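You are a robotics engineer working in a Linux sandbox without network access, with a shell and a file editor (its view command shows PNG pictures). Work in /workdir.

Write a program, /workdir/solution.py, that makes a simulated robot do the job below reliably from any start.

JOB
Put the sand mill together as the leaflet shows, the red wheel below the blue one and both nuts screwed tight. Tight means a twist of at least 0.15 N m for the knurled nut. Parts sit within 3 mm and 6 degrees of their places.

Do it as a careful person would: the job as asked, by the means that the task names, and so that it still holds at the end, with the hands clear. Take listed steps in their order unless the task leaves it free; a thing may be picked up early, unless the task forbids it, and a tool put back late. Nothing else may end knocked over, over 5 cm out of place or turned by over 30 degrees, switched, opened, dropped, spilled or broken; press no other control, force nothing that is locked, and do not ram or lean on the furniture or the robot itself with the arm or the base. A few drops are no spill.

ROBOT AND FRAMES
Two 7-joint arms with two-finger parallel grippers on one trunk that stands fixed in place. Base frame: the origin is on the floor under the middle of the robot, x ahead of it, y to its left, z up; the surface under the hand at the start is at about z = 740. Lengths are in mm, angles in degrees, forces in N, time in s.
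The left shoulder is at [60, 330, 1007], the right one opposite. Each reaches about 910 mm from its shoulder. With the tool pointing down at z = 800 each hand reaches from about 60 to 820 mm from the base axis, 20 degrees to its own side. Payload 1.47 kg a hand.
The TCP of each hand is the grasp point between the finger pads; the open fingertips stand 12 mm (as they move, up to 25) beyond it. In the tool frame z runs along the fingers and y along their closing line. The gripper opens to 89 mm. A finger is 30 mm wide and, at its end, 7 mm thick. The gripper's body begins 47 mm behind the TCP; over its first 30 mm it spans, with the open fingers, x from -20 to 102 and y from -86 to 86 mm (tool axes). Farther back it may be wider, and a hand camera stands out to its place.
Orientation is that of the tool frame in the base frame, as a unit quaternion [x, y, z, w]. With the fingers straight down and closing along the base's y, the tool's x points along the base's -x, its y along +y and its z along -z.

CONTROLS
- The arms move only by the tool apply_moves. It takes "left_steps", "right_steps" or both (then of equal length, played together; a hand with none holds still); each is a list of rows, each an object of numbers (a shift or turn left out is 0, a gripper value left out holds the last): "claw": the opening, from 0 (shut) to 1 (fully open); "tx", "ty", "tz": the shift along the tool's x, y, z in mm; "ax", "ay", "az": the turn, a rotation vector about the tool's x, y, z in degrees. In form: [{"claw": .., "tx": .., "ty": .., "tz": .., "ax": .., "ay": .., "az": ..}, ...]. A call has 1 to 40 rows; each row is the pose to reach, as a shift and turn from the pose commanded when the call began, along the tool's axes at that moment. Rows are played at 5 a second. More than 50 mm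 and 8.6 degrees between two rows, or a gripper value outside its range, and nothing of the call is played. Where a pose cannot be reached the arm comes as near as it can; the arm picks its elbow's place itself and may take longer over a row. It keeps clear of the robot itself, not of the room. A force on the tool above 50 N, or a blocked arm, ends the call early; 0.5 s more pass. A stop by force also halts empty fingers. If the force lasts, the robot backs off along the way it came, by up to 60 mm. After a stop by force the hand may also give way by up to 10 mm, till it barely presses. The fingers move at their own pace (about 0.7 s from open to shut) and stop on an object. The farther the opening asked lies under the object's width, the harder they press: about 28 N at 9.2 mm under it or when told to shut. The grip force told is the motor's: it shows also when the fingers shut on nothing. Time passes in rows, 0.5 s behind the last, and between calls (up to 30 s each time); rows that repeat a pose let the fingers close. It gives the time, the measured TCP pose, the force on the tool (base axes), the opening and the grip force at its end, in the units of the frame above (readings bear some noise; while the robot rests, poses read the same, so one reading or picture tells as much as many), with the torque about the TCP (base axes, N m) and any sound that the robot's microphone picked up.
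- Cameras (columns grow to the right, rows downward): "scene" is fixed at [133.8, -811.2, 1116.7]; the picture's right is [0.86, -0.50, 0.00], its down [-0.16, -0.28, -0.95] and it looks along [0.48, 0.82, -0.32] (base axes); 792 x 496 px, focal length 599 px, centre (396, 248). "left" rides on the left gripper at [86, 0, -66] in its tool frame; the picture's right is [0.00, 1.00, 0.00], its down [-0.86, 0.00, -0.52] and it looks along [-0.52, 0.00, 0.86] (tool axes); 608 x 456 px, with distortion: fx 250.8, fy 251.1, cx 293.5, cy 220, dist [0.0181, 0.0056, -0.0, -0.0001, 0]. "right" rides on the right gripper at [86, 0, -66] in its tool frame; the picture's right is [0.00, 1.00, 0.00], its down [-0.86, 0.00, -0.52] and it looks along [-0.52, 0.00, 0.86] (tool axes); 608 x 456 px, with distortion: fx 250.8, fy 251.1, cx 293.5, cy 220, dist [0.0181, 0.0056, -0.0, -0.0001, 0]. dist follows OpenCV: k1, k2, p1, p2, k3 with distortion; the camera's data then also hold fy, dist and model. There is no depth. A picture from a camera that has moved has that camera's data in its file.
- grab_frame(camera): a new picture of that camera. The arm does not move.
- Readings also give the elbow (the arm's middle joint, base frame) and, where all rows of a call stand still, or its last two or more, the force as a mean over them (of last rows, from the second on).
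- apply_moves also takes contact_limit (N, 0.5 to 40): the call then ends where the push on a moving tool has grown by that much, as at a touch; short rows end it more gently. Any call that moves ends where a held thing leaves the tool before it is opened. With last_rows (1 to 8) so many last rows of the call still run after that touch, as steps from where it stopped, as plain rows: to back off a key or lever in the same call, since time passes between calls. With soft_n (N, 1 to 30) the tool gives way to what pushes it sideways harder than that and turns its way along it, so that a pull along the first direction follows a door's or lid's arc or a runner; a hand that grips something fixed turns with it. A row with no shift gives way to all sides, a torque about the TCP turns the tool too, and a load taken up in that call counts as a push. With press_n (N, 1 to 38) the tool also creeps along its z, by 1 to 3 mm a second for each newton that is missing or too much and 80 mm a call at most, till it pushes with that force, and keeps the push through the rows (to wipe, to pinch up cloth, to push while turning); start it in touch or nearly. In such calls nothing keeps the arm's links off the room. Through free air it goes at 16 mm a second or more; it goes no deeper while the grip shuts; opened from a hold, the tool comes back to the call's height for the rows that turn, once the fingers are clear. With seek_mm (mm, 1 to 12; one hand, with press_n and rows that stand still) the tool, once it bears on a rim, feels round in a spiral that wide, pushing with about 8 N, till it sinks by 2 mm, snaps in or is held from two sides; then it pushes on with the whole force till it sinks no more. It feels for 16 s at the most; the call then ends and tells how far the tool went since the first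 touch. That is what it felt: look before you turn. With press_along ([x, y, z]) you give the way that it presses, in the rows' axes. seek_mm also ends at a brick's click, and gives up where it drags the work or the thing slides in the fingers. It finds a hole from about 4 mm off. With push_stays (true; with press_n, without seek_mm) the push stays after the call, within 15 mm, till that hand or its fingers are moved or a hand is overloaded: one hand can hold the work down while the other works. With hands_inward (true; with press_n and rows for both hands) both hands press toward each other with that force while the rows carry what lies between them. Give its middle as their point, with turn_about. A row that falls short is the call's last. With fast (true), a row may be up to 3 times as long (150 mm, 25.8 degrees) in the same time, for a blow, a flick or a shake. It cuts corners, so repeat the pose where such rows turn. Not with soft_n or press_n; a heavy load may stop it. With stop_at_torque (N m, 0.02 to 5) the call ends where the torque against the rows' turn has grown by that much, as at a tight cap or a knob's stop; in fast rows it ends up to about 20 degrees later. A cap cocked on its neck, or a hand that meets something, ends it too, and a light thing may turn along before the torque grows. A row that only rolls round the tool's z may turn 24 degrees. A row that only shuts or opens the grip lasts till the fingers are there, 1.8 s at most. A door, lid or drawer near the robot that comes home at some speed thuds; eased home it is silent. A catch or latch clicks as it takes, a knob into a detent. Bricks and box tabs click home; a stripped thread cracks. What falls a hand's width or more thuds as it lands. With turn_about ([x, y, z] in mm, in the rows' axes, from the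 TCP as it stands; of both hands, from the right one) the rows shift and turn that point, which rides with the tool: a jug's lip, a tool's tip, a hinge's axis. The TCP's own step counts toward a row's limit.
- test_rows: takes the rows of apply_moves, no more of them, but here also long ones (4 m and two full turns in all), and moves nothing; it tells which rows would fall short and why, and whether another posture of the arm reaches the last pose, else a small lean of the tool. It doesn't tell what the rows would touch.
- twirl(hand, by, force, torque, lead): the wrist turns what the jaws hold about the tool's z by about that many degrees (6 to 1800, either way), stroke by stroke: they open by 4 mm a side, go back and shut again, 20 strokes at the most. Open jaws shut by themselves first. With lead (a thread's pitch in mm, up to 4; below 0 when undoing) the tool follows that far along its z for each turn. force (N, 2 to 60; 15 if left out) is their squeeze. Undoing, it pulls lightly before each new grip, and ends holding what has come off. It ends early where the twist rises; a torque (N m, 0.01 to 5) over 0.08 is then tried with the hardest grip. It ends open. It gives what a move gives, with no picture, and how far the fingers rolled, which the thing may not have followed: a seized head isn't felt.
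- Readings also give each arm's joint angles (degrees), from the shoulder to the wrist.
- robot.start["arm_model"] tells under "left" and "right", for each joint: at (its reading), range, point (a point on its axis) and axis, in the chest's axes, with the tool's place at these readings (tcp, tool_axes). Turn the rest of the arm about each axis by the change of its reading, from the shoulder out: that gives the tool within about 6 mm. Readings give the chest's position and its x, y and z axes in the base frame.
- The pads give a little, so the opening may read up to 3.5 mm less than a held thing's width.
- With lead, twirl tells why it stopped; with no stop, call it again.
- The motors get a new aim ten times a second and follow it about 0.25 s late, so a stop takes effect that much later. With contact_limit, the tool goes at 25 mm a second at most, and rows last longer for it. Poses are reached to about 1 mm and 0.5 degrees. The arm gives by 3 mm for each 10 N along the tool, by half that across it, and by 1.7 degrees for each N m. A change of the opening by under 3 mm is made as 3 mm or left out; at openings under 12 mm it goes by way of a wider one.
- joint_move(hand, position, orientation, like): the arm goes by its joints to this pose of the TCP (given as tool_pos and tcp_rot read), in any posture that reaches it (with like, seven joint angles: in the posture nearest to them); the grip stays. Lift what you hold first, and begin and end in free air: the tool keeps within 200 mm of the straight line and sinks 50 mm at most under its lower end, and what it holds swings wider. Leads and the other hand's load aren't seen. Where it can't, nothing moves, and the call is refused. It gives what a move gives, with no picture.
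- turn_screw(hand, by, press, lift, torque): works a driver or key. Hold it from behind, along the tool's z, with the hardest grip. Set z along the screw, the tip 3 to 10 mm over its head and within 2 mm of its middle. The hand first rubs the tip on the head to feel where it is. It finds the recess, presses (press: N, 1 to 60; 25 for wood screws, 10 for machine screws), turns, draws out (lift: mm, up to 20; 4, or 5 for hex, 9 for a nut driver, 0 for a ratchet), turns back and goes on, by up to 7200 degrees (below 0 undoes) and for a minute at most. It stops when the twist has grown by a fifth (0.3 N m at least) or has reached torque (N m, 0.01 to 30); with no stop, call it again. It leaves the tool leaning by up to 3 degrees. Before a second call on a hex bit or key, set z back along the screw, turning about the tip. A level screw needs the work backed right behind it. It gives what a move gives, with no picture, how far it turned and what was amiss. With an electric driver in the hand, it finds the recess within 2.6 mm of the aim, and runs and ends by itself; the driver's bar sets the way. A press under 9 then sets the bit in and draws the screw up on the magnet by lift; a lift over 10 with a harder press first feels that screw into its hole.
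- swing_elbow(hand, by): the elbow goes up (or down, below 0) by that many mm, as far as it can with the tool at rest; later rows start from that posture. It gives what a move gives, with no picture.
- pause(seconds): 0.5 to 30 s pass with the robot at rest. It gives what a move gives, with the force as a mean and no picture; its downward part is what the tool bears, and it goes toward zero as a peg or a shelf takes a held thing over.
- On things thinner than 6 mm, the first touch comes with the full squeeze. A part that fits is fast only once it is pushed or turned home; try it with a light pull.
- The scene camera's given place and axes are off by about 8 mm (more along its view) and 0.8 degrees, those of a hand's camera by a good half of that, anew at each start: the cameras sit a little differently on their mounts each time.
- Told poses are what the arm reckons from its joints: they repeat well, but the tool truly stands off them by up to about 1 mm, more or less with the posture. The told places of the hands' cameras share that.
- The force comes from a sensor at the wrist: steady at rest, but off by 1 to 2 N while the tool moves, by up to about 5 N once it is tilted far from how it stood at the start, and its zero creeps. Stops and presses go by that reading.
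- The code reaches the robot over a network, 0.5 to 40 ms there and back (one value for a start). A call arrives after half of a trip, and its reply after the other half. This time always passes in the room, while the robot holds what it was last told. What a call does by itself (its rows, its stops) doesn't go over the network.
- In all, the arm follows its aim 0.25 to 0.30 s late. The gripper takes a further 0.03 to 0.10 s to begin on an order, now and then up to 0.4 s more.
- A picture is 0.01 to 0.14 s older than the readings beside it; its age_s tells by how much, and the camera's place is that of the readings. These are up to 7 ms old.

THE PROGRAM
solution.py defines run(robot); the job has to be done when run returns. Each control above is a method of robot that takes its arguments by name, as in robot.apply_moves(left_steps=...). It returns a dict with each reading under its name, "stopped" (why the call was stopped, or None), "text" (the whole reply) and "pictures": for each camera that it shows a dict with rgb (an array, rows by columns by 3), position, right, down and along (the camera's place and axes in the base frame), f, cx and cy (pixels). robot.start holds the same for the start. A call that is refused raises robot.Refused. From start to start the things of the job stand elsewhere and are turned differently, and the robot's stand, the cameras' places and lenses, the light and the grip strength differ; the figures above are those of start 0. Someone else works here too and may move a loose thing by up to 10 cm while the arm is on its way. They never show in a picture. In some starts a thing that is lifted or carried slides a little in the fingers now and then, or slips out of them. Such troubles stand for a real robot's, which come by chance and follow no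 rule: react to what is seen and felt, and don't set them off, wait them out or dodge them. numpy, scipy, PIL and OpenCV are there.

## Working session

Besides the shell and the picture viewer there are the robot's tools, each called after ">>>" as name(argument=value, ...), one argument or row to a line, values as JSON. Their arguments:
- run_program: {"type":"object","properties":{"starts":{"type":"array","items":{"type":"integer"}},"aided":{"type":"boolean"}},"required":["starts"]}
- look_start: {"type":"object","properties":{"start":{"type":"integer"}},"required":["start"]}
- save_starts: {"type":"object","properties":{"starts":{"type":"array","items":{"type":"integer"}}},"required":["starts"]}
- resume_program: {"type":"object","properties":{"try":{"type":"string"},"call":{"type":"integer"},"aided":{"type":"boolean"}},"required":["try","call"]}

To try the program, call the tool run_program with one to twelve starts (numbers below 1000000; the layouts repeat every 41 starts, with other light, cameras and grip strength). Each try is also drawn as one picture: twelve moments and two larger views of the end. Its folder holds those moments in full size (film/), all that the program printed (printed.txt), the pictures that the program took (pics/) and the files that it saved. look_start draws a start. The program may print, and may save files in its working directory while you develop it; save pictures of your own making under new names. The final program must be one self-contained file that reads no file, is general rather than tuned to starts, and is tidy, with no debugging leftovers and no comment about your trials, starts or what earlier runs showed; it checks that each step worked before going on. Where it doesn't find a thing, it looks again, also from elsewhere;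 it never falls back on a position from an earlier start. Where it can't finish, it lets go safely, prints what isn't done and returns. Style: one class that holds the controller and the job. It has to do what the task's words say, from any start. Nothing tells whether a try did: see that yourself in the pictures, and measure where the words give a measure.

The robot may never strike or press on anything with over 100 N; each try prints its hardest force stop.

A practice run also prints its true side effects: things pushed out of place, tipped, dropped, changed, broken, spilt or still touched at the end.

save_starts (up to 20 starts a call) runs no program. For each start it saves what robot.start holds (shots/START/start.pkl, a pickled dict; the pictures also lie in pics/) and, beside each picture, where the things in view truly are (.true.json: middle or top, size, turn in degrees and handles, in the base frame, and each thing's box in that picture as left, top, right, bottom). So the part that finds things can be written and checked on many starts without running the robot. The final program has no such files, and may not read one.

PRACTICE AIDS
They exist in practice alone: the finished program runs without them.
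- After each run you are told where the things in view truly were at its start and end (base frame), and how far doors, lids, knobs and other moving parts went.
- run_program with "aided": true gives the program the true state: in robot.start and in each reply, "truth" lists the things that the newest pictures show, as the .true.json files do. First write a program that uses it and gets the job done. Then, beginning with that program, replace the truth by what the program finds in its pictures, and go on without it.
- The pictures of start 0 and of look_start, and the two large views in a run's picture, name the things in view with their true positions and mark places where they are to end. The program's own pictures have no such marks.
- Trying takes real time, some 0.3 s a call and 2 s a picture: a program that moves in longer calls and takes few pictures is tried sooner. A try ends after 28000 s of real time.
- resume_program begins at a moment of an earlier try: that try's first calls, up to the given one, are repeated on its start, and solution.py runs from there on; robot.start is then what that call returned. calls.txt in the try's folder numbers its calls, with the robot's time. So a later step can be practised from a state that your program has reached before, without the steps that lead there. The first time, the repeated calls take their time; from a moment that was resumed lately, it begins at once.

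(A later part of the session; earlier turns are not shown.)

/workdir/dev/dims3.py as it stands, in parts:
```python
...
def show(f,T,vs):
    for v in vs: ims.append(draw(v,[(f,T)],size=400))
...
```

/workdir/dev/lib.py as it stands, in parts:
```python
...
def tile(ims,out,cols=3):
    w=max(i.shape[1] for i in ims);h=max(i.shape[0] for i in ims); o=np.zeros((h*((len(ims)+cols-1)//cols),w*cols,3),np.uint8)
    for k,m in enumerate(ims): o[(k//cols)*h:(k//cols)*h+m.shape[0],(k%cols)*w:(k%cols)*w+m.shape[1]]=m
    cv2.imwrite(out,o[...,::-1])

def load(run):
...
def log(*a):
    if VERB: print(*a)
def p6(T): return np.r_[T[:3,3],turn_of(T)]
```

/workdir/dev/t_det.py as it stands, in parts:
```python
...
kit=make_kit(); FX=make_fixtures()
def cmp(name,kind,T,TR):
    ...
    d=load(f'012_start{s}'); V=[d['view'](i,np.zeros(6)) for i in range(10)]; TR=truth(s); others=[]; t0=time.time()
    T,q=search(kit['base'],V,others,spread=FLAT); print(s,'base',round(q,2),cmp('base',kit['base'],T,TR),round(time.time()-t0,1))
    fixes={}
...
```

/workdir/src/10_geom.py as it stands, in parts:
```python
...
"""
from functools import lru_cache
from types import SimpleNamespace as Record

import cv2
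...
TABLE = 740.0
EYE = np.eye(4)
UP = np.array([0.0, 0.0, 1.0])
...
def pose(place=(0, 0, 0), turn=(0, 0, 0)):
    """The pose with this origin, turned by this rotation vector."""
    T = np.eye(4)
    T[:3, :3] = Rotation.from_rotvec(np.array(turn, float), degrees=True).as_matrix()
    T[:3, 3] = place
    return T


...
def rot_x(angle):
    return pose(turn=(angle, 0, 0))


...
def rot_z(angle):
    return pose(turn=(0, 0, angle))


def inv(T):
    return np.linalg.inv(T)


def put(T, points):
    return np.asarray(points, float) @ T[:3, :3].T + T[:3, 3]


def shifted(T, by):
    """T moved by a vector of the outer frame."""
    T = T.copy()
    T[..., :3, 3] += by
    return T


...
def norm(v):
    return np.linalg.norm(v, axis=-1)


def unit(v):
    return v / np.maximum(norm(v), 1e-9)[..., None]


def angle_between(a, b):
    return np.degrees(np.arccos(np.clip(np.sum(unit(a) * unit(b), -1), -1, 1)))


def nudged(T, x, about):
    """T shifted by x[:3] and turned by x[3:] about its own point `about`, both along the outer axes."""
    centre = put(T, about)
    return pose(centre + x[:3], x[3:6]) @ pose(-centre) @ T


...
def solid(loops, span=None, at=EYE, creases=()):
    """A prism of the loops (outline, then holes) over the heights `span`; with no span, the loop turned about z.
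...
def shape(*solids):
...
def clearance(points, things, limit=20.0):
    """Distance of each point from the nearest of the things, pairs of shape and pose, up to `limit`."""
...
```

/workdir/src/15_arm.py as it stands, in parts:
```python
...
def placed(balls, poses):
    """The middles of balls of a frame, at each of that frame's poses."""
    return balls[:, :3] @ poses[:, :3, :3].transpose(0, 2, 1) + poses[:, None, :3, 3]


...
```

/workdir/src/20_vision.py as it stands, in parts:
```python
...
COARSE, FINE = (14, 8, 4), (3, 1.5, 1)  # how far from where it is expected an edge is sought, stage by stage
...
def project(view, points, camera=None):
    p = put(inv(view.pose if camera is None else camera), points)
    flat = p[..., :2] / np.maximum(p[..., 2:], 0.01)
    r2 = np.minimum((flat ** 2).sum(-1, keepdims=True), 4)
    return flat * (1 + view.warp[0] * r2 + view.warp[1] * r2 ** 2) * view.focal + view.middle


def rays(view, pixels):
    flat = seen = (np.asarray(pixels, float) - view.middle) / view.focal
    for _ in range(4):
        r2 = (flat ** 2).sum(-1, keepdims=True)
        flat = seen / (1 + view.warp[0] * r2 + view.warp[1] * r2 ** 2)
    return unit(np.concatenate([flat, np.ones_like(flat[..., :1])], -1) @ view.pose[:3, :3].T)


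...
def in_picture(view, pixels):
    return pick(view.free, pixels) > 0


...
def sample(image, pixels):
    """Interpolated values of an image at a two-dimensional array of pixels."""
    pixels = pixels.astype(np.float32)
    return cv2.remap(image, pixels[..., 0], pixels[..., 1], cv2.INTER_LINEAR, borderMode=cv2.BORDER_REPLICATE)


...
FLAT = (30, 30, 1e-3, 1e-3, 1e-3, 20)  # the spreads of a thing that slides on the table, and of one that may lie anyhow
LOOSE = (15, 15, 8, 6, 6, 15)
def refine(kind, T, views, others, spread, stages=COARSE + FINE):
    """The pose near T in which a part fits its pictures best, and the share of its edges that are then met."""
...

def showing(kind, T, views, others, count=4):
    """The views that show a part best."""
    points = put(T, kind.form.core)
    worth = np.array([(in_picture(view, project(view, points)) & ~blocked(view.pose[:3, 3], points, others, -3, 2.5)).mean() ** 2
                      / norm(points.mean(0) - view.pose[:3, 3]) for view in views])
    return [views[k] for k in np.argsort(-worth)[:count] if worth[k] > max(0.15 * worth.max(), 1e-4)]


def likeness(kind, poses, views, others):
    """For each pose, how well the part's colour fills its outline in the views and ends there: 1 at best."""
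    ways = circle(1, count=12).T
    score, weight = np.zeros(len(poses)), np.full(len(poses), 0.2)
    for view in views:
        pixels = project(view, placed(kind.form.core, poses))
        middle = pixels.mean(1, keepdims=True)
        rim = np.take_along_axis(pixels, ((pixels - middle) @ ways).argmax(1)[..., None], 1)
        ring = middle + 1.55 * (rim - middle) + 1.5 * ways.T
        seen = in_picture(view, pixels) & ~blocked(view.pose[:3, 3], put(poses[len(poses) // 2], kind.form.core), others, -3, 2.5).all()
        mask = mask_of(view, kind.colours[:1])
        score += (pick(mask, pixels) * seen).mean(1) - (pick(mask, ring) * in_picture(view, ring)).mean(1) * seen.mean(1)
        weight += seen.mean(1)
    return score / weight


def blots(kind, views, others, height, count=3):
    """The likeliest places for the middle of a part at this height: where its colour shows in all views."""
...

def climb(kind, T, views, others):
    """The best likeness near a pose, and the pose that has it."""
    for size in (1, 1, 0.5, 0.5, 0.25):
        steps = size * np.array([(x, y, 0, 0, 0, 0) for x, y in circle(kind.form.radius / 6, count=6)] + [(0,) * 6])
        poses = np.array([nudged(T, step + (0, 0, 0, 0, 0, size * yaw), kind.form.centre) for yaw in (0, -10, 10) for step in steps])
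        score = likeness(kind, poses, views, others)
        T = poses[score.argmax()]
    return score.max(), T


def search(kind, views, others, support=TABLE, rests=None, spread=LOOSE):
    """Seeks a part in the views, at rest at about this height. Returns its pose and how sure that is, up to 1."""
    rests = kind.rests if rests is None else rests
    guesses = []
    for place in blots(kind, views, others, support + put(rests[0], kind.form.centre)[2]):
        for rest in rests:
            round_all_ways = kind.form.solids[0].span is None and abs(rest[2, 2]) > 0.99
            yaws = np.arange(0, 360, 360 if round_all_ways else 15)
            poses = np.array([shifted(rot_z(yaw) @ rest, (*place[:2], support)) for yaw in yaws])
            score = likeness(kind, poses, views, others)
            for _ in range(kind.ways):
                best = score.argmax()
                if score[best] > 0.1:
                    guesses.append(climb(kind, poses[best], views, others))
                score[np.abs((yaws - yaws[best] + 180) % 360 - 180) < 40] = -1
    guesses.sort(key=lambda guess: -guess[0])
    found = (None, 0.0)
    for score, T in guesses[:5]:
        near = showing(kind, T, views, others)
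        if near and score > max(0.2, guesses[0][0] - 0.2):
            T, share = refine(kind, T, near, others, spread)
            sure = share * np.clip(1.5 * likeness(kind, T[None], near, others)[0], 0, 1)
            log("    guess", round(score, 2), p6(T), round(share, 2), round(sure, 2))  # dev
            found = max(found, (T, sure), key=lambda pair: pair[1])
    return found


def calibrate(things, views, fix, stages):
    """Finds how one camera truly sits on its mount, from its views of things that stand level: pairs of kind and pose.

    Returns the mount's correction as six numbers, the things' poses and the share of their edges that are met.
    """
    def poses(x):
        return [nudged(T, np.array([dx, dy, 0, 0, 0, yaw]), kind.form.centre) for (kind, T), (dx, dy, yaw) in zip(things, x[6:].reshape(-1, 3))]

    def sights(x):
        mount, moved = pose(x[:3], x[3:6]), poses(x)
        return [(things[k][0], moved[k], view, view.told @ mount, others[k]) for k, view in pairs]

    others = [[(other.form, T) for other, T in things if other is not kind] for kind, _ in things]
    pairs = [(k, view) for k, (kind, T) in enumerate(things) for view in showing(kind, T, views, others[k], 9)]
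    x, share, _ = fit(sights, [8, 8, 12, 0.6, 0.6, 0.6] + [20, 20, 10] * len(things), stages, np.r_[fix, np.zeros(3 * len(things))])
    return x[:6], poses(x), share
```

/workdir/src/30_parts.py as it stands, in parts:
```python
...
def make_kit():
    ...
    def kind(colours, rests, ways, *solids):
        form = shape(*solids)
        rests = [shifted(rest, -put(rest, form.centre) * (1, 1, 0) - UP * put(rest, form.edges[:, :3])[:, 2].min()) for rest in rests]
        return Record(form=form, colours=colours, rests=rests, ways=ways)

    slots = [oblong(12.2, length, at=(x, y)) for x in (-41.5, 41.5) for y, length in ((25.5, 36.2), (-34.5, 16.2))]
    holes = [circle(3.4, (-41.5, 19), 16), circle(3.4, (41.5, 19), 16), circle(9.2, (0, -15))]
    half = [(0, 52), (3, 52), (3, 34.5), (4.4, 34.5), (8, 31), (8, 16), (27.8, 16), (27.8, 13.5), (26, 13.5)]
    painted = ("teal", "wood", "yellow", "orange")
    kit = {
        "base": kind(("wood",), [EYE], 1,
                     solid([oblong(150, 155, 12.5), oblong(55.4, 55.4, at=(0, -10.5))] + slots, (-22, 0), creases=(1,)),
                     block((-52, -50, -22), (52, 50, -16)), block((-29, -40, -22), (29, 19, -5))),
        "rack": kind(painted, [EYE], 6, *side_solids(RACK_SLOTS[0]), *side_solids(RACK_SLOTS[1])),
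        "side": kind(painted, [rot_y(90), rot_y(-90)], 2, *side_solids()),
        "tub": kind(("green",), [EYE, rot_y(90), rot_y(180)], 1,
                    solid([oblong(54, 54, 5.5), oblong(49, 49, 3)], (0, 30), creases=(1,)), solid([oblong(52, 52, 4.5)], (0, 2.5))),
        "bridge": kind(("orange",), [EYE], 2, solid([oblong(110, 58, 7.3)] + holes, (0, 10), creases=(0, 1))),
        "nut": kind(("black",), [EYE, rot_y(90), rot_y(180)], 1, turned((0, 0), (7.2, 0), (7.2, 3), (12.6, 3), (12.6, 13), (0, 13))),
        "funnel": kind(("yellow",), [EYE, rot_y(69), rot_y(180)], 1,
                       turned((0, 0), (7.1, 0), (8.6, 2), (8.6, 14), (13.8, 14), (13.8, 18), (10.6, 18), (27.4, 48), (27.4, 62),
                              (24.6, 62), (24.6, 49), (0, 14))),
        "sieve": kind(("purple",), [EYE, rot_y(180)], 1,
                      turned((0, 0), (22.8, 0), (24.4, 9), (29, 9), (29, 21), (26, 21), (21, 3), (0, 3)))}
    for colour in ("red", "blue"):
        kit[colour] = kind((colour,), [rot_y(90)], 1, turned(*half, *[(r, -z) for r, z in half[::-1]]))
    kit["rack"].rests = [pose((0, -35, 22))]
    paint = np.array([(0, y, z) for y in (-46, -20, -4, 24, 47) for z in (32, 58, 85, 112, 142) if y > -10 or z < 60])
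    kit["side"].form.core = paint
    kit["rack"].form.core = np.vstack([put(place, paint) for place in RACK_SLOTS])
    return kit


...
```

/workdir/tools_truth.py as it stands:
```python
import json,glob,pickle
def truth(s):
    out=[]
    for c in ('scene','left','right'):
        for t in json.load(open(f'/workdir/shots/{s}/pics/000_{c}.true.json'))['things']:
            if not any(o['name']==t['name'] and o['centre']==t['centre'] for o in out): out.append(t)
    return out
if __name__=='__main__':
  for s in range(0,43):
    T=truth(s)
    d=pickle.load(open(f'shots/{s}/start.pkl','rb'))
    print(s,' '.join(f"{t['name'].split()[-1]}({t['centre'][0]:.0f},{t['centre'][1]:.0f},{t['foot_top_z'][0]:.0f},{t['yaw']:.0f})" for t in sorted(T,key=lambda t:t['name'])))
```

View /workdir/v/a.jpg

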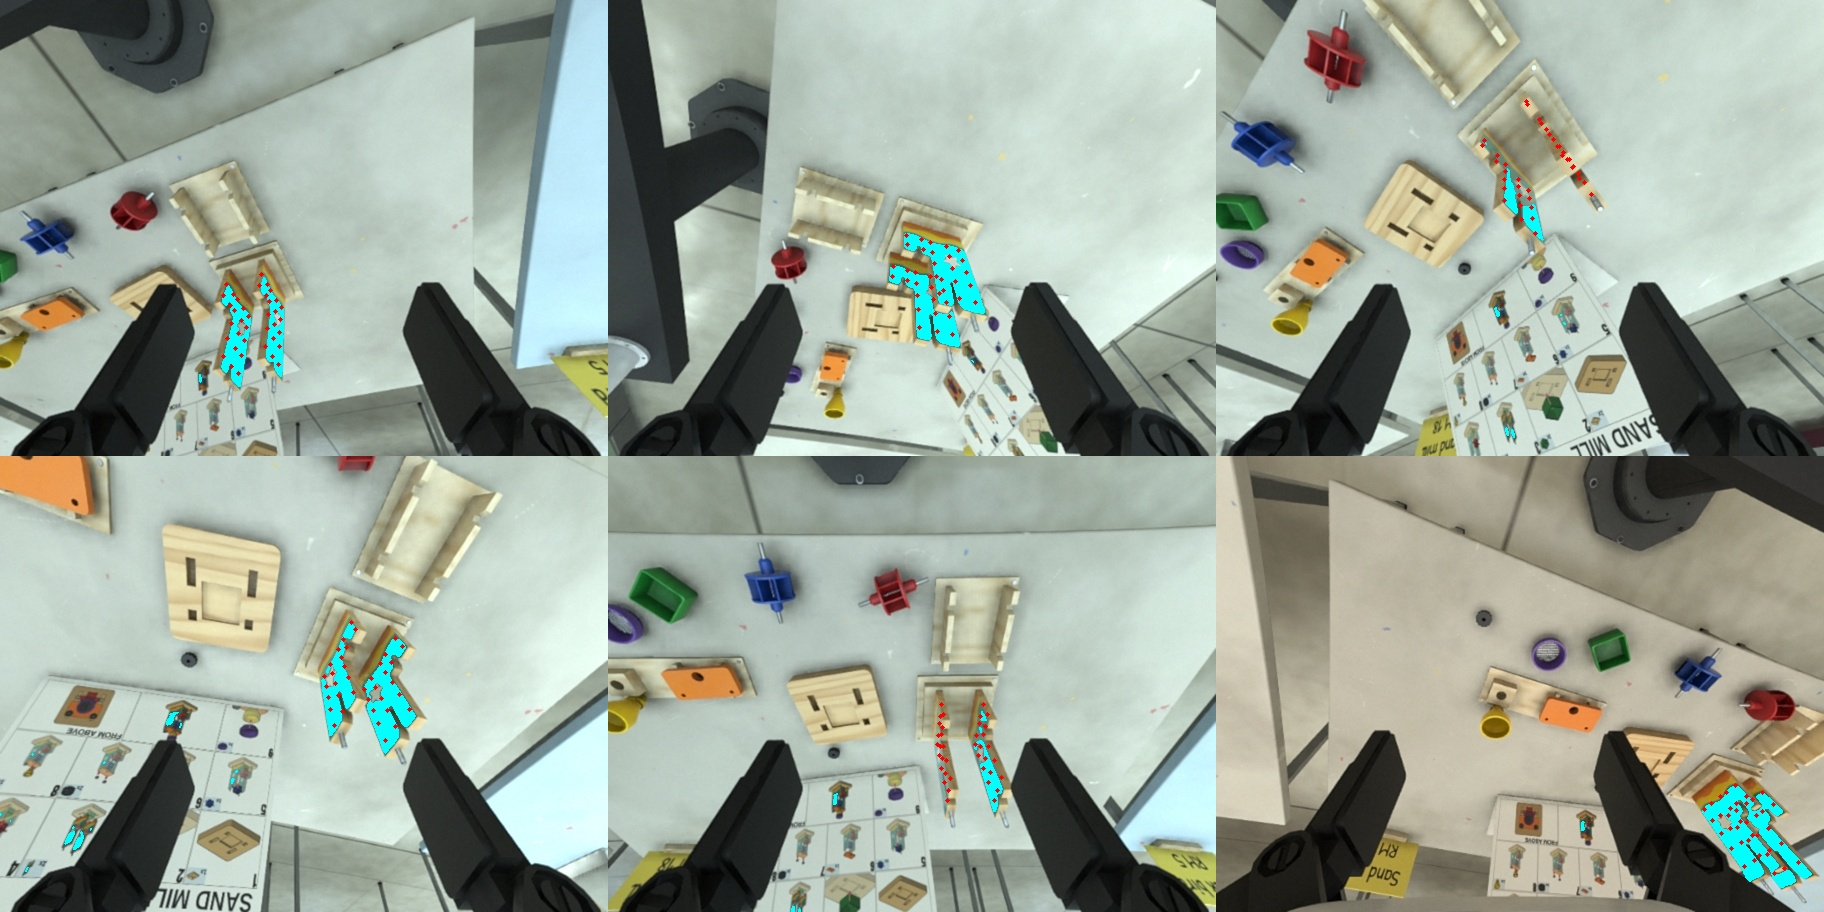

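```bash
cd /workdir && python - <<'E'
s=open('/workdir/src/20_vision.py').read()
a=s.index('def climb('); b=s.index('def calibrate(')
s=s[:a]+'''def search(kind, views, others, support=TABLE, rests=None, spread=LOOSE):
    """Seeks a part in the views, at rest at about this height. Returns its pose and how sure that is, up to 1."""
    rests = kind.rests if rests is None else rests
    steps = 6.0 * np.arange(-int(kind.form.radius / 22), int(kind.form.radius / 22) + 1)
    shifts = np.array([(x, y, 0) for x in steps for y in steps])
    guesses = []
    for place in blots(kind, views, others, support + put(rests[0], kind.form.centre)[2]):
        for rest in rests:
            round_all_ways = kind.form.solids[0].span is None and abs(rest[2, 2]) > 0.99
            yaws = np.repeat(np.arange(0, 360, 360 if round_all_ways else 10), len(shifts))
            poses = spun(yaws) @ rest
            poses[:, :3, 3] += np.resize(shifts, (len(poses), 3)) + (*place[:2], support)
            score = likeness(kind, poses, views, others)
            for _ in range(kind.ways):
                best = score.argmax()
                guesses.append((score[best], poses[best]))
                score[np.abs((yaws - yaws[best] + 180) % 360 - 180) < 40] = -1
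    guesses.sort(key=lambda guess: -guess[0])
    found = (None, 0.0)
    for score, T in guesses[:5]:
        near = showing(kind, T, views, others)
        if near and score > max(0.15, guesses[0][0] - 0.2):
            T, share = refine(kind, T, near, others, spread)
            sure = share * np.clip(1.5 * likeness(kind, T[None], near, others)[0], 0, 1)
            log("    guess", round(score, 2), p6(T), round(share, 2), round(sure, 2))  # dev
            found = max(found, (T, sure), key=lambda pair: pair[1])
    return found


'''+s[b:]
s=s.replace("    for view in views:\n        pixels = project(view, placed(kind.form.core, poses))","    points = placed(kind.form.core, poses)\n    for view in views:\n        pixels = project(view, points)")
s=s.replace("put(poses[len(poses) // 2], kind.form.core), others, -3, 2.5).all()","points[0], others, -3, 2.5).all()")
open('/workdir/src/20_vision.py','w').write(s)
s=open('/workdir/src/10_geom.py').read()
s=s.replace('''def inv(T):''','''def spun(angles):
    return np.array([rot_z(angle) for angle in angles])


def inv(T):''')
open('/workdir/src/10_geom.py','w').write(s)
s=open('/workdir/src/20_vision.py').read()
s=s.replace('''            yaws = np.repeat(np.arange(0, 360, 360 if round_all_ways else 10), len(shifts))
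            poses = spun(yaws) @ rest
''','''            yaws = np.arange(0, 360, 360 if round_all_ways else 10)
            poses, yaws = np.repeat(spun(yaws) @ rest, len(shifts), 0), np.repeat(yaws, len(shifts))
''')
open('/workdir/src/20_vision.py','w').write(s)
s=open('/workdir/src/30_parts.py').read()
s=s.replace('kind(painted, [EYE], 6','kind(painted, [EYE], 3')
open('/workdir/src/30_parts.py','w').write(s)
E
(V=1 python dev/t_det.py 0 1 2 3 8 9 > /tmp/a.txt & V=1 python dev/t_det.py 22 24 25 34 35 36 > /tmp/b.txt; wait); cat /tmp/a.txt /tmp/b.txt | grep -v "left\|right" | cut -c1-100 | grep  "rack\|base" | grep -v '^--'; grep -v "left\|right" /tmp/a.txt | head -20
```

```text
0 base 0.48 [-0.3 -2.9 -0. ] dy-0.8 tilt0 0.8
   rack 0.55 [-0.6  0.   0.5] dy-0.2 tilt0 3.5
1 base 0.3 [-1.9 -1.4  0. ] dy90.2 tilt0 0.7
   rack 0.57 [-0.1 -0.   0.5] dy0.0 tilt0 3.5
2 base 0.41 [-4.9 -3.3 -0. ] dy-88.4 tilt0 0.7
   rack 0.47 [-0.4 -0.4  0.5] dy-0.1 tilt0 3.4
3 base 0.62 [ 0.6 -1.1 -0. ] dy-179.5 tilt0 0.8
   rack 0.5 [-1.5 -1.6  0.5] dy-0.2 tilt0 3.6
8 base 0.31 [ 0.8 -4.3 -0. ] dy74.4 tilt0 0.8
   rack 0.5 [-0.   0.2  0.5] dy-0.0 tilt0 3.8
9 base 0.55 [-4.7 -4.   0. ] dy0.0 tilt0 0.7
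   rack 0.57 [-0.9  0.5  0.5] dy0.1 tilt0 3.5
22 base 0.44 [-2.7 -1.3 -0. ] dy88.5 tilt0 0.8
   rack 0.44 [-0.8 -0.5  0.5] dy0.0 tilt0 3.3
24 base 0.35 [-0.6 -2.9  0. ] dy90.4 tilt0 0.8
   rack 0.57 [-0.8  0.1  0.5] dy0.2 tilt0 3.7
25 base 0.47 [-3.6  1.6  0. ] dy179.8 tilt0 0.8
   rack 0.64 [-1.  -0.1  0.5] dy-0.1 tilt0 3.9
34 base 0.43 [-0.3  1.4 -0. ] dy-179.6 tilt0 0.7
   rack 0.5 [-0.5  0.5  0.5] dy0.0 tilt0 3.8
35 base 0.67 [-3.4 -8.7 -0. ] dy1.0 tilt0 0.8
   rack 0.59 [-1.2  0.3  0.5] dy-0.0 tilt0 3.9
36 base 0.5 [-2.7 -9.9 -0. ] dy180.0 tilt0 0.7
   rack 0.53 [0.3 1.3 0.5] dy0.1 tilt0 3.4
    guess 0.98 [632.67  11.08 762.    -0.     0.    99.19] 0.48 0.48
0 base 0.48 [-0.3 -2.9 -0. ] dy-0.8 tilt0 0.8
    guess 0.64 [641.38 195.04 762.     0.     0.    -0.19] 0.86 0.55
    guess 0.55 [683.64 264.87 762.     0.     0.   179.85] 0.51 0.23
    guess 0.54 [ 650.57  261.83  762.     -0.     -0.   -134.57] 0.22 0.12
   rack 0.55 [-0.6  0.   0.5] dy-0.2 tilt0 3.5
    guess 0.95 [581.15   2.58 762.    -0.     0.   -87.84] 0.3 0.3
1 base 0.3 [-1.9 -1.4  0. ] dy90.2 tilt0 0.7
    guess 0.56 [691.88 245.   762.     0.    -0.     0.02] 0.85 0.57
    guess 0.48 [744.83 309.66 762.    -0.    -0.   164.2 ] 0.27 0.18
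    guess 0.48 [ 696.6   309.82  762.     -0.     -0.   -134.33] 0.27 0.14
   rack 0.57 [-0.1 -0.   0.5] dy0.0 tilt0 3.5
    guess 0.97 [ 714.06   11.74  762.     -0.      0.   -173.43] 0.41 0.41
2 base 0.41 [-4.9 -3.3 -0. ] dy-88.4 tilt0 0.7
    guess 0.56 [691.55 194.6  762.     0.    -0.    -0.11] 0.85 0.47
    guess 0.47 [752.51 249.13 762.    -0.     0.   146.14] 0.3 0.14
    guess 0.45 [ 733.59  264.63  762.     -0.      0.   -179.88] 0.55 0.27
   rack 0.47 [-0.4 -0.4  0.5] dy-0.1 tilt0 3.4
    guess 0.97 [ 631.58  120.86  762.     -0.      0.   -176.54] 0.62 0.62
3 base 0.62 [ 0.6 -1.1 -0. ] dy-179.5 tilt0 0.8
```

```bash
cd /workdir && cat > dev/t.py <<'E'
from t_det import *
from itertools import combinations
def landmarks(views):
    sift=cv2.SIFT_create(contrastThreshold=0.02); marks=[]
    for view in views:
        grey=np.clip(view.rgb.mean(2)*170/np.percentile(view.rgb,80),0,255).astype(np.uint8)
        keys,desc=sift.detectAndCompute(grey,view.free)
        marks.append((view.pose[:3,3],rays(view,np.array([k.pt for k in keys])),unit(desc)))
    pts=[]
    for (a,u,da),(b,v,db) in combinations(marks,2):
        S=da@db.T; j=S.argmax(1); ok=(S.max(1)>0.85)&(S.argmax(0)[j]==np.arange(len(j)))
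        u,v=u[ok],v[j[ok]]; n=np.cross(u,v); s=norm(n)
        t=np.sum(np.cross(b-a,v)*n,1)/s**2
        good=(np.abs(unit(n)@(b-a))<2)&(s>0.15)&(t>50)&(t<900)
        pts.append(a+u[good]*t[good,None])
    return np.vstack(pts)
ims=[]
for s in (0,1,2,3,8,9,22,24,25,34,35,36):
    d=load(f'012_start{s}'); fixes,Tb,Tr=pickle.load(open(f'dev/cal{s}.pkl','rb')); V=[d['view'](i,fixes[d['pics'][i]['hand']]) for i in range(10)]
    t0=time.time(); P=landmarks(V); P=P[(P[:,2]>745)&(P[:,2]<1020)&(P[:,0]>Tr[0,3]+75)&(P[:,0]<1150)&(np.abs(P[:,1])<600)]
    rng=np.random.default_rng(0); best=(0,)
    for _ in range(400):
        a,b,c=P[rng.choice(len(P),3,False)]; n=unit(np.cross(b-a,c-a)); n*=np.sign(n[2]); inl=np.abs((P-a)@n)<3
        if inl.sum()>best[0] and n[2]<0.9: best=(inl.sum(),inl)
    Q=P[best[1]]; c=Q.mean(0); n=np.linalg.svd(Q-c)[2][2]; n*=np.sign(n[2]); ey=unit(np.cross(n,UP)); eu=np.cross(ey,n); eu*=np.sign(eu[2]); foot=c-eu*(c[2]-740)/eu[2]
    yy=(Q-foot)@ey; foot=foot+ey*(np.percentile(yy,[1,99]).mean())
    print(s,len(P),len(Q),'lean',round(np.degrees(np.arcsin(n[2])),1),'yaw',round(np.degrees(np.arctan2(-n[1],-n[0])),1),'foot-rack',foot-Tr[:3,3],'width',round(np.ptp(np.percentile(yy,[1,99]))),'z',np.percentile(Q[:,2],[1,99]),round(time.time()-t0,1))
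    if s in (0,9,24,36):
        v=max(V,key=lambda v:in_picture(v,project(v,Q)).sum()/norm(c-v.pose[:3,3]))
        G=foot+np.arange(-270,270)[None,:,None]*-ey+np.arange(360,-40,-1)[:,None,None]*eu
        im=sample(v.rgb,project(v,G)).astype(np.uint8)
        for x in (60,270,480): im[:,x]=(255,0,0)
        im[360]=(255,0,0); ims.append(im)
tile(ims,'v/a.jpg',2)
E
python dev/t.py
```

```text
0 1936 1647 lean 30.0 yaw 9.4 foot-rack [ 195.97 -229.42  -22.  ] width 380 z [755.77 985.69] 0.7
1 1546 1261 lean 30.2 yaw -12.5 foot-rack [ 166.75 -222.4   -22.  ] width 379 z [754.54 963.68] 0.6
2 1138 835 lean 30.0 yaw 10.8 foot-rack [ 161.46 -176.02  -22.  ] width 344 z [754.32 983.16] 0.6
3 1019 1019 lean 31.9 yaw -4.0 foot-rack [ 142.86 -156.68  -22.  ] width 386 z [746.99 950.08] 0.6
8 2053 1731 lean 29.7 yaw 3.4 foot-rack [ 196.66 -179.59  -22.  ] width 375 z [754.85 976.83] 0.6
9 1876 1460 lean 30.2 yaw 4.6 foot-rack [ 186.5  -236.92  -22.  ] width 388 z [752.48 971.38] 0.6
22 791 791 lean 32.4 yaw -5.5 foot-rack [ 174.89 -227.19  -22.  ] width 400 z [751.83 955.74] 0.5
24 1475 1475 lean 36.9 yaw 0.5 foot-rack [ 108.96 -283.95  -22.  ] width 388 z [751.77 987.28] 0.5
25 1353 1146 lean 30.1 yaw 6.1 foot-rack [ 180.11 -166.42  -22.  ] width 376 z [754.59 989.67] 0.5
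34 1041 805 lean 29.9 yaw 1.1 foot-rack [ 154.78 -230.14  -22.  ] width 395 z [753.45 953.18] 0.5
35 1105 988 lean 30.0 yaw -11.7 foot-rack [ 178.8  -125.77  -22.  ] width 388 z [754.82 985.68] 0.5
36 1052 743 lean 30.0 yaw -20.5 foot-rack [186.57 -48.3  -22.  ] width 400 z [754.2  985.39] 0.5
```

View /workdir/v/a.jpg

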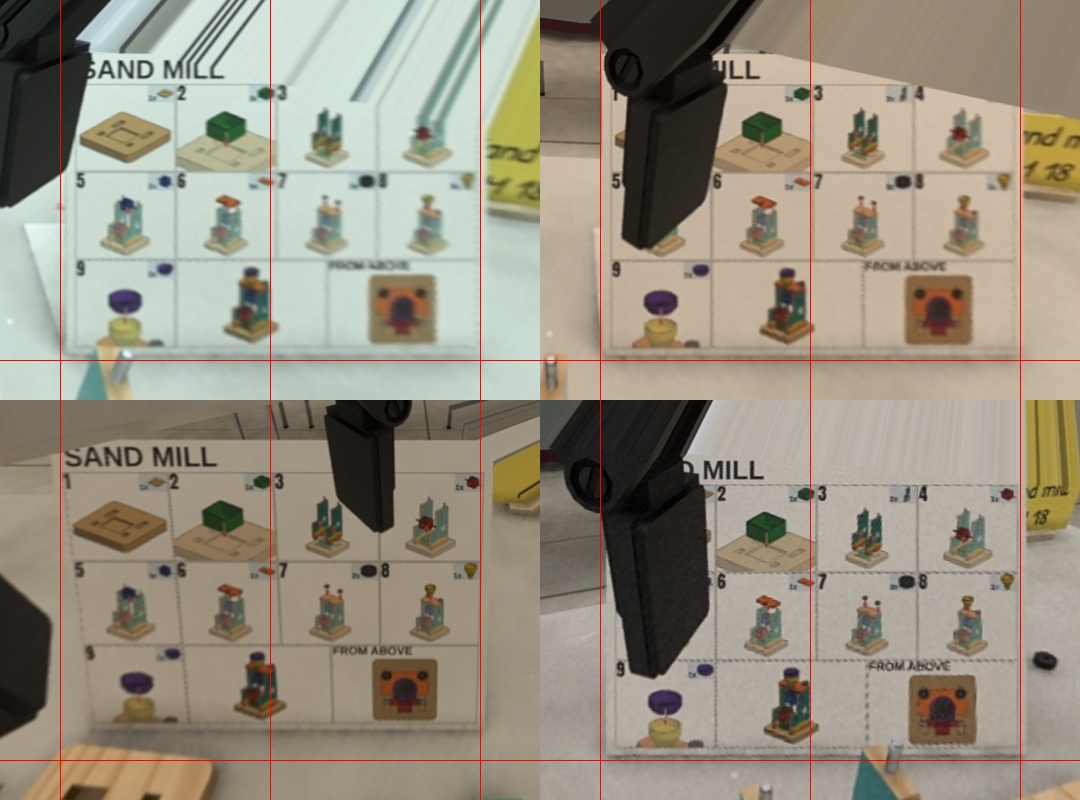

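```bash
cd /workdir && python - <<'E'
s=open('/workdir/src/20_vision.py').read()
s+='''def landmarks(views):
    """Points in space that two of the views show alike."""
    sift, marks, points = cv2.SIFT_create(contrastThreshold=0.02), [], [np.zeros((0, 3))]
    for view in views:
        grey = np.clip(view.rgb.mean(2) * 170 / np.percentile(view.rgb, 80), 0, 255).astype(np.uint8)
        keys, looks = sift.detectAndCompute(grey, view.free)
        if keys:
            marks.append((view.pose[:3, 3], rays(view, [key.pt for key in keys]), unit(looks)))
    for (a, u, these), (b, v, those) in combinations(marks, 2):
        alike = these @ those.T
        partner = alike.argmax(1)
        mutual = (alike.max(1) > 0.85) & (alike.argmax(0)[partner] == np.arange(len(partner)))
        u, v = u[mutual], v[partner[mutual]]
        across = np.cross(u, v)
        depth = np.sum(np.cross(b - a, v) * across, 1) / np.maximum(norm(across), 0.01) ** 2
        met = (np.abs(unit(across) @ (b - a)) < 2) & (norm(across) > 0.15) & (depth > 50) & (depth < 900)
        points.append(a + u[met] * depth[met, None])
    return np.vstack(points)


def find_leaflet(views, others):
    """The leaflet, a sheet that leans back by 30 degrees, as a wedge and its pose; None if it doesn't show."""
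    points = landmarks(views)
    points = points[(points[:, 2] > TABLE + 8) & (points[:, 2] < TABLE + 280) & (clearance(points, others) > 10)]
    feet = np.arange(400, 1100, 3.0)
    best = (60, None)
    for T in spun(np.arange(-50, 50.1, 1)):
        p = put(inv(T), points)
        foot = p[:, 0] - (p[:, 2] - TABLE) * np.tan(np.radians(30))
        counts = np.convolve(np.histogram(foot, feet)[0], (1, 2, 1), "same")
        if counts.max() > best[0]:
            at = feet[counts.argmax()] + 1.5
            ends = np.percentile(p[np.abs(foot - at) < 5, 1], (1, 99))
            best = (counts.max(), T @ pose((at, ends.mean(), TABLE)), 215 + max(395 - np.ptp(ends), 0) / 2)
    if best[1] is None:
        return None
    return shape(solid([[(-4, 0), (200, 0), (200, 270), (152, 270)]], (-best[2], best[2]), rot_x(90))), best[1]


'''
s=s.replace('''def showing(''','''def settle(kind, T, views, others, stages=COARSE + FINE):
    """Like refine, for a part that lies anyhow: it is taken to rest on the table unless the pictures tell otherwise."""
    T, share = refine(kind, T, views, others, LOOSE, stages)
    for rest in kind.rests:
        up = put(inv(T), T[:3, 3] + UP)
        own = rest[2, :3]
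        if kind.round:
            own = np.r_[unit(up[:2]) * np.hypot(*own[:2]), own[2]]
        level = nudged(T, np.r_[0, 0, 0, unit(np.cross(T[:3, :3] @ own, UP)) * angle_between(own, up)], kind.form.centre)
        drop = level[2, 3] - TABLE - rest[2, 3]
        if angle_between(own, up) < 15 and abs(drop) < 4:
            level, met = refine(kind, shifted(level, -drop * UP), views, others, FLAT, FINE)
            if met > share - 0.07:
                return level, met
    return T, share


def showing(''')
s=s.replace("def search(kind, views, others, support=TABLE, rests=None, spread=LOOSE):","def search(kind, views, others, support=TABLE):")
s=s.replace("    rests = kind.rests if rests is None else rests\n","").replace("put(rests[0], kind.form.centre)","put(kind.rests[0], kind.form.centre)").replace("        for rest in rests:\n","        for rest in kind.rests:\n")
s=s.replace('''            round_all_ways = kind.form.solids[0].span is None and abs(rest[2, 2]) > 0.99
            yaws = np.arange(0, 360, 360 if round_all_ways else 10)
''','''            yaws = np.arange(0, 360, 360 if kind.round and abs(rest[2, 2]) > 0.99 else 10)
''')
s=s.replace("            T, share = refine(kind, T, near, others, spread)\n","            T, share = refine(kind, T, near, others, FLAT) if kind.level else settle(kind, T, near, others)\n")
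open('/workdir/src/20_vision.py','w').write(s)
s=open('/workdir/src/10_geom.py').read()
s=s.replace("from functools import lru_cache\n","from functools import lru_cache\nfrom itertools import combinations\n")
open('/workdir/src/10_geom.py','w').write(s)
s=open('/workdir/src/30_parts.py').read()
s=s.replace("rests=rests, ways=ways)","rests=rests, ways=ways, round=solids[0].span is None, level=False)")
s=s.replace('''    kit["rack"].rests =''','''    kit["base"].level = kit["rack"].level = True
    kit["rack"].rests =''')
open('/workdir/src/30_parts.py','w').write(s)
s=open('/workdir/dev/t_det.py').read().replace(",spread=FLAT","")
open('/workdir/dev/t_det.py','w').write(s)
E
cat > dev/t_det2.py <<'E'
from t_det import *
for s in map(int,sys.argv[1:]):
    d=load(f'012_start{s}'); fixes,Tb,Tr=pickle.load(open(f'dev/cal{s}.pkl','rb')); V=[d['view'](i,fixes[d['pics'][i]['hand']]) for i in range(10)]; TR=truth(s); t0=time.time()
    others=[(f,Tr) for f in FX]+[(kit['rack'].form,Tr),(kit['base'].form,Tb)]
    L=find_leaflet(V,others); others.append(L); print(s,'leaflet',p6(L[1]))
    for n in ('red','blue','tub','bridge','funnel','sieve','nut','nut'):
        T,q=search(kit[n],V,others,758 if n=='bridge' else 740); print('  ',n,round(q,2),cmp(n,kit[n],T,TR),round(time.time()-t0,1))
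        if T is not None: others.append((kit[n].form,T))
E
(python dev/t_det2.py 0 1 2 3 8 9 > /tmp/a.txt & python dev/t_det2.py 22 24 25 34 35 36 > /tmp/b.txt; wait); cat /tmp/a.txt /tmp/b.txt
```

```text
0 leaflet [837.08 -33.72 740.     0.     0.     9.  ]
   red 0.89 [-0.1  0.3 -0.2] dy-0.5 tilt90 1.5
   blue 0.88 [-0.4  0.2 -0.2] dy0.4 tilt90 1.8
   tub 0.7 [-0.3  0.4  0. ] dy0.3 tilt0 2.3
   bridge 0.92 [-0.6  0.4 -0.3] dy0.1 tilt0 2.6
   funnel 0.66 [-0.7  0.1 -0.3] dy0.0 tilt1 3.1
   sieve 0.8 [ 0.1 -0.4  7.2] dy0.0 tilt175 3.5
   nut 1.0 [-0.6  0.2  3.2] dy0.0 tilt176 4.0
   nut 1.0 [-0.3  0.3  0.5] dy0.0 tilt0 4.3
1 leaflet [859.48  20.18 740.     0.     0.   -12.  ]
   red 0.81 [ 0.3 -0.3 -0.2] dy0.3 tilt90 1.2
   blue 0.86 [ 0.2 -0.5 -0.2] dy1.2 tilt90 1.7
   tub 0.77 [ 0.2 -1.1  0. ] dy-0.4 tilt0 2.3
   bridge 0.86 [ 0.3 -0.1 -0.4] dy-0.4 tilt0 2.6
   funnel 0.82 [-0.8  0.3  0.4] dy0.0 tilt69 3.1
   sieve 0.73 [-0.5 -0.1  7.4] dy0.0 tilt175 3.5
   nut 1.0 [ 0.1 -0.4  0.5] dy0.0 tilt0 4.0
   nut 1.0 [-0.1  0.5  0.5] dy0.0 tilt0 4.3
2 leaflet [851.66  18.28 740.     0.     0.    11.  ]
   red 0.84 [-0.3  0.1 -0.2] dy-0.5 tilt90 1.6
   blue 0.72 [-0.5  0.7 -0.2] dy0.2 tilt90 1.9
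   tub 0.74 [-0.1 -1.  -0.1] dy0.2 tilt169 2.5
   bridge 0.83 [-0.4 -0.3 -0.6] dy0.5 tilt1 2.8
   funnel 0.57 [-0.8 -0.5  0. ] dy0.0 tilt0 3.1
   sieve 0.78 [ 1.  -0.7  6.4] dy0.0 tilt176 3.4
   nut 0.93 [-1.4 -1.4  2.4] dy0.0 tilt175 3.8
   nut 0.92 [-0.6 -0.6  0.5] dy0.0 tilt180 4.1
3 leaflet [839.13 137.39 740.     0.     0.    -4.  ]
   red 0.87 [-1.1 -1.  -0.2] dy-0.1 tilt90 1.3
   blue 0.35 [ 2.7  1.6 -7.5] dy-49.0 tilt87 1.6
   tub 0.79 [-0.1  0.   0. ] dy0.2 tilt0 2.2
   bridge 0.85 [-0.6  0.1  0.4] dy0.2 tilt12 2.5
   funnel 0.61 [-2.2 -2.1 -0. ] dy0.0 tilt0 2.8
   sieve 0.75 [ 0.4 -0.9  7.7] dy0.0 tilt175 3.1
   nut 1.0 [-1.4 -0.7  0.5] dy0.0 tilt0 3.5
   nut 1.0 [-1.  -0.7  0.5] dy0.0 tilt0 3.8
8 leaflet [839.59  20.19 740.     0.     0.     3.  ]
   red 0.33 [ 0.3  0.4 -0.2] dy61.8 tilt90 1.4
   blue 0.27 [ 0.2  1.6 -4.2] dy-56.4 tilt90 1.7
   tub 0.76 [-0.9 -0.1 -1.1] dy-0.3 tilt174 2.4
   bridge 0.92 [0.3 0.4 0.4] dy-0.1 tilt1 2.7
   funnel 0.66 [ 0.3 -0.4  0. ] dy0.0 tilt0 3.3
   sieve 0.73 [0.2 0.2 7.7] dy0.0 tilt174 3.7
   nut 1.0 [-0.3 -0.2  3.6] dy0.0 tilt175 4.1
   nut 1.0 [-0.5  0.2  3.7] dy0.0 tilt176 4.4
9 leaflet [828.59  58.06 740.     0.     0.     5.  ]
   red 0.79 [-0.9  0.7  0.1] dy0.0 tilt89 1.4
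   blue 0.8 [-0.7  0.9 -0.3] dy-0.3 tilt92 1.8
   tub 0.75 [-1.  -0.1 -0. ] dy-0.7 tilt180 2.4
   bridge 0.91 [0.5 0.7 0.5] dy-0.6 tilt11 2.7
   funnel 0.8 [-0.3  0.1  2.3] dy0.0 tilt1 3.0
   sieve 0.84 [0.1 0.5 8.6] dy0.0 tilt172 3.4
   nut 1.0 [-0.1  0.2  3.5] dy0.0 tilt178 3.9
   nut 1.0 [ 1.1 -0.1  0.5] dy0.0 tilt180 4.2
22 leaflet [871.83 -80.83 740.     0.     0.    -6.  ]
   red 0.28 [ 0.3 -0.4 -0.2] dy-61.6 tilt90 1.7
   blue 0.42 [-1.  -0.8 -2.1] dy-59.5 tilt95 2.0
   tub 0.74 [ 1.3 -1.1  0. ] dy-0.1 tilt0 2.7
   bridge 0.87 [ 1.2 -0.2  0. ] dy0.0 tilt1 3.0
   funnel 0.7 [ 1.9 -0.9 -2.5] dy0.0 tilt1 3.3
   sieve 0.75 [ 1.4 -0.   7. ] dy0.0 tilt176 3.5
   nut 1.0 [ 0.9 -0.1  0.5] dy0.0 tilt0 4.2
   nut 0.99 [ 0.7 -0.2  4.2] dy0.0 tilt175 4.5
24 leaflet [ 671.14 -145.59  740.      0.      0.      1.  ]
   red 0.84 [-1.3  0.3 -0.2] dy0.9 tilt90 1.6
   blue 0.8 [-0.5  0.1 -0.2] dy-0.2 tilt90 1.9
   tub 0.84 [-0.7  0.9 -1.8] dy1.1 tilt174 2.6
   bridge 0.87 [-0.6  0.9  0.1] dy0.6 tilt0 3.0
   funnel 0.81 [-0.3  0.1  0. ] dy0.0 tilt0 3.2
   sieve 0.76 [-0.6  0.1  9.3] dy0.0 tilt179 3.6
   nut 1.0 [ 0.4 -0.2  4.1] dy0.0 tilt180 4.0
   nut 0.97 [-1.5 -0.2  0.5] dy0.0 tilt0 4.3
25 leaflet [770.24 -71.95 740.     0.     0.     6.  ]
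   red 0.86 [-0.5 -0.  -0.2] dy0.1 tilt90 1.6
   blue 0.84 [-0.1  0.2 -0.2] dy-0.0 tilt90 1.9
   tub 0.78 [ 0.1 -0.6  0. ] dy-0.3 tilt0 2.5
   bridge 0.89 [-1.2 -0.6 -0.7] dy0.2 tilt0 2.8
   funnel 0.73 [-0.5  0.2 -0. ] dy0.0 tilt0 3.0
   sieve 0.81 [-0.4 -1.3  6.8] dy0.0 tilt176 3.4
   nut 1.0 [-0.7 -0.8  0.5] dy0.0 tilt0 3.9
   nut 1.0 [-0.5  0.1  0.5] dy0.0 tilt0 4.2
34 leaflet [849.23 -34.58 740.     0.     0.     1.  ]
   red 0.89 [-0.   0.6 -0.2] dy-0.0 tilt90 1.5
   blue 0.82 [-0.1  0.9 -0.2] dy-0.9 tilt90 2.1
   tub 0.8 [ 1.  -0.2  0. ] dy-0.3 tilt0 2.7
   bridge 0.86 [ 1.5 -0.1 -0. ] dy0.3 tilt0 3.0
   funnel 0.97 [ 1.4 -0.1  0.4] dy0.0 tilt69 3.4
   sieve 0.81 [ 1.  -1.   6.3] dy0.0 tilt175 3.6
   nut 1.0 [ 1.3 -0.6  3.4] dy0.0 tilt177 4.1
   nut 0.96 [1.  0.2 2.6] dy0.0 tilt178 4.4
35 leaflet [770.46  19.84 740.     0.     0.   -12.  ]
   red 0.37 [ 0.3  4.1 -3.2] dy48.9 tilt90 1.1
   blue 0.88 [-1.4  0.5 -0.2] dy0.0 tilt90 1.5
   tub 0.81 [-0.1  0.3  0. ] dy0.1 tilt0 2.0
   bridge 0.92 [-0.4 -0.2 -0. ] dy0.6 tilt0 2.3
   funnel 0.68 [ 1.  -0.2  0. ] dy0.0 tilt0 2.6
   sieve 0.82 [ 0.9 -0.1  7.3] dy0.0 tilt175 2.8
   nut 1.0 [-0.3  0.3  0.5] dy0.0 tilt0 3.2
   nut 1.0 [-0.5 -0.6  0.5] dy0.0 tilt0 3.5
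36 leaflet [828.07  92.47 740.     0.     0.   -20.  ]
   red 0.84 [ 1.3  0.5 -0.2] dy0.3 tilt90 1.6
   blue 0.34 [ 1.4  1.2 -0.2] dy-59.3 tilt90 1.9
   tub 0.81 [ 2.2  0.1 -1.7] dy-1.5 tilt177 2.4
   bridge 0.92 [ 0.7  0.2 -0.2] dy0.5 tilt0 2.8
   funnel 0.66 [0.9 0.1 0. ] dy0.0 tilt0 3.0
   sieve 0.72 [ 0.9 -0.5  7.2] dy0.0 tilt174 3.4
   nut 1.0 [ 0.3 -0.8  3.8] dy0.0 tilt176 3.8
   nut 0.99 [ 4.6 -0.9  0.5] dy0.0 tilt180 4.2
```

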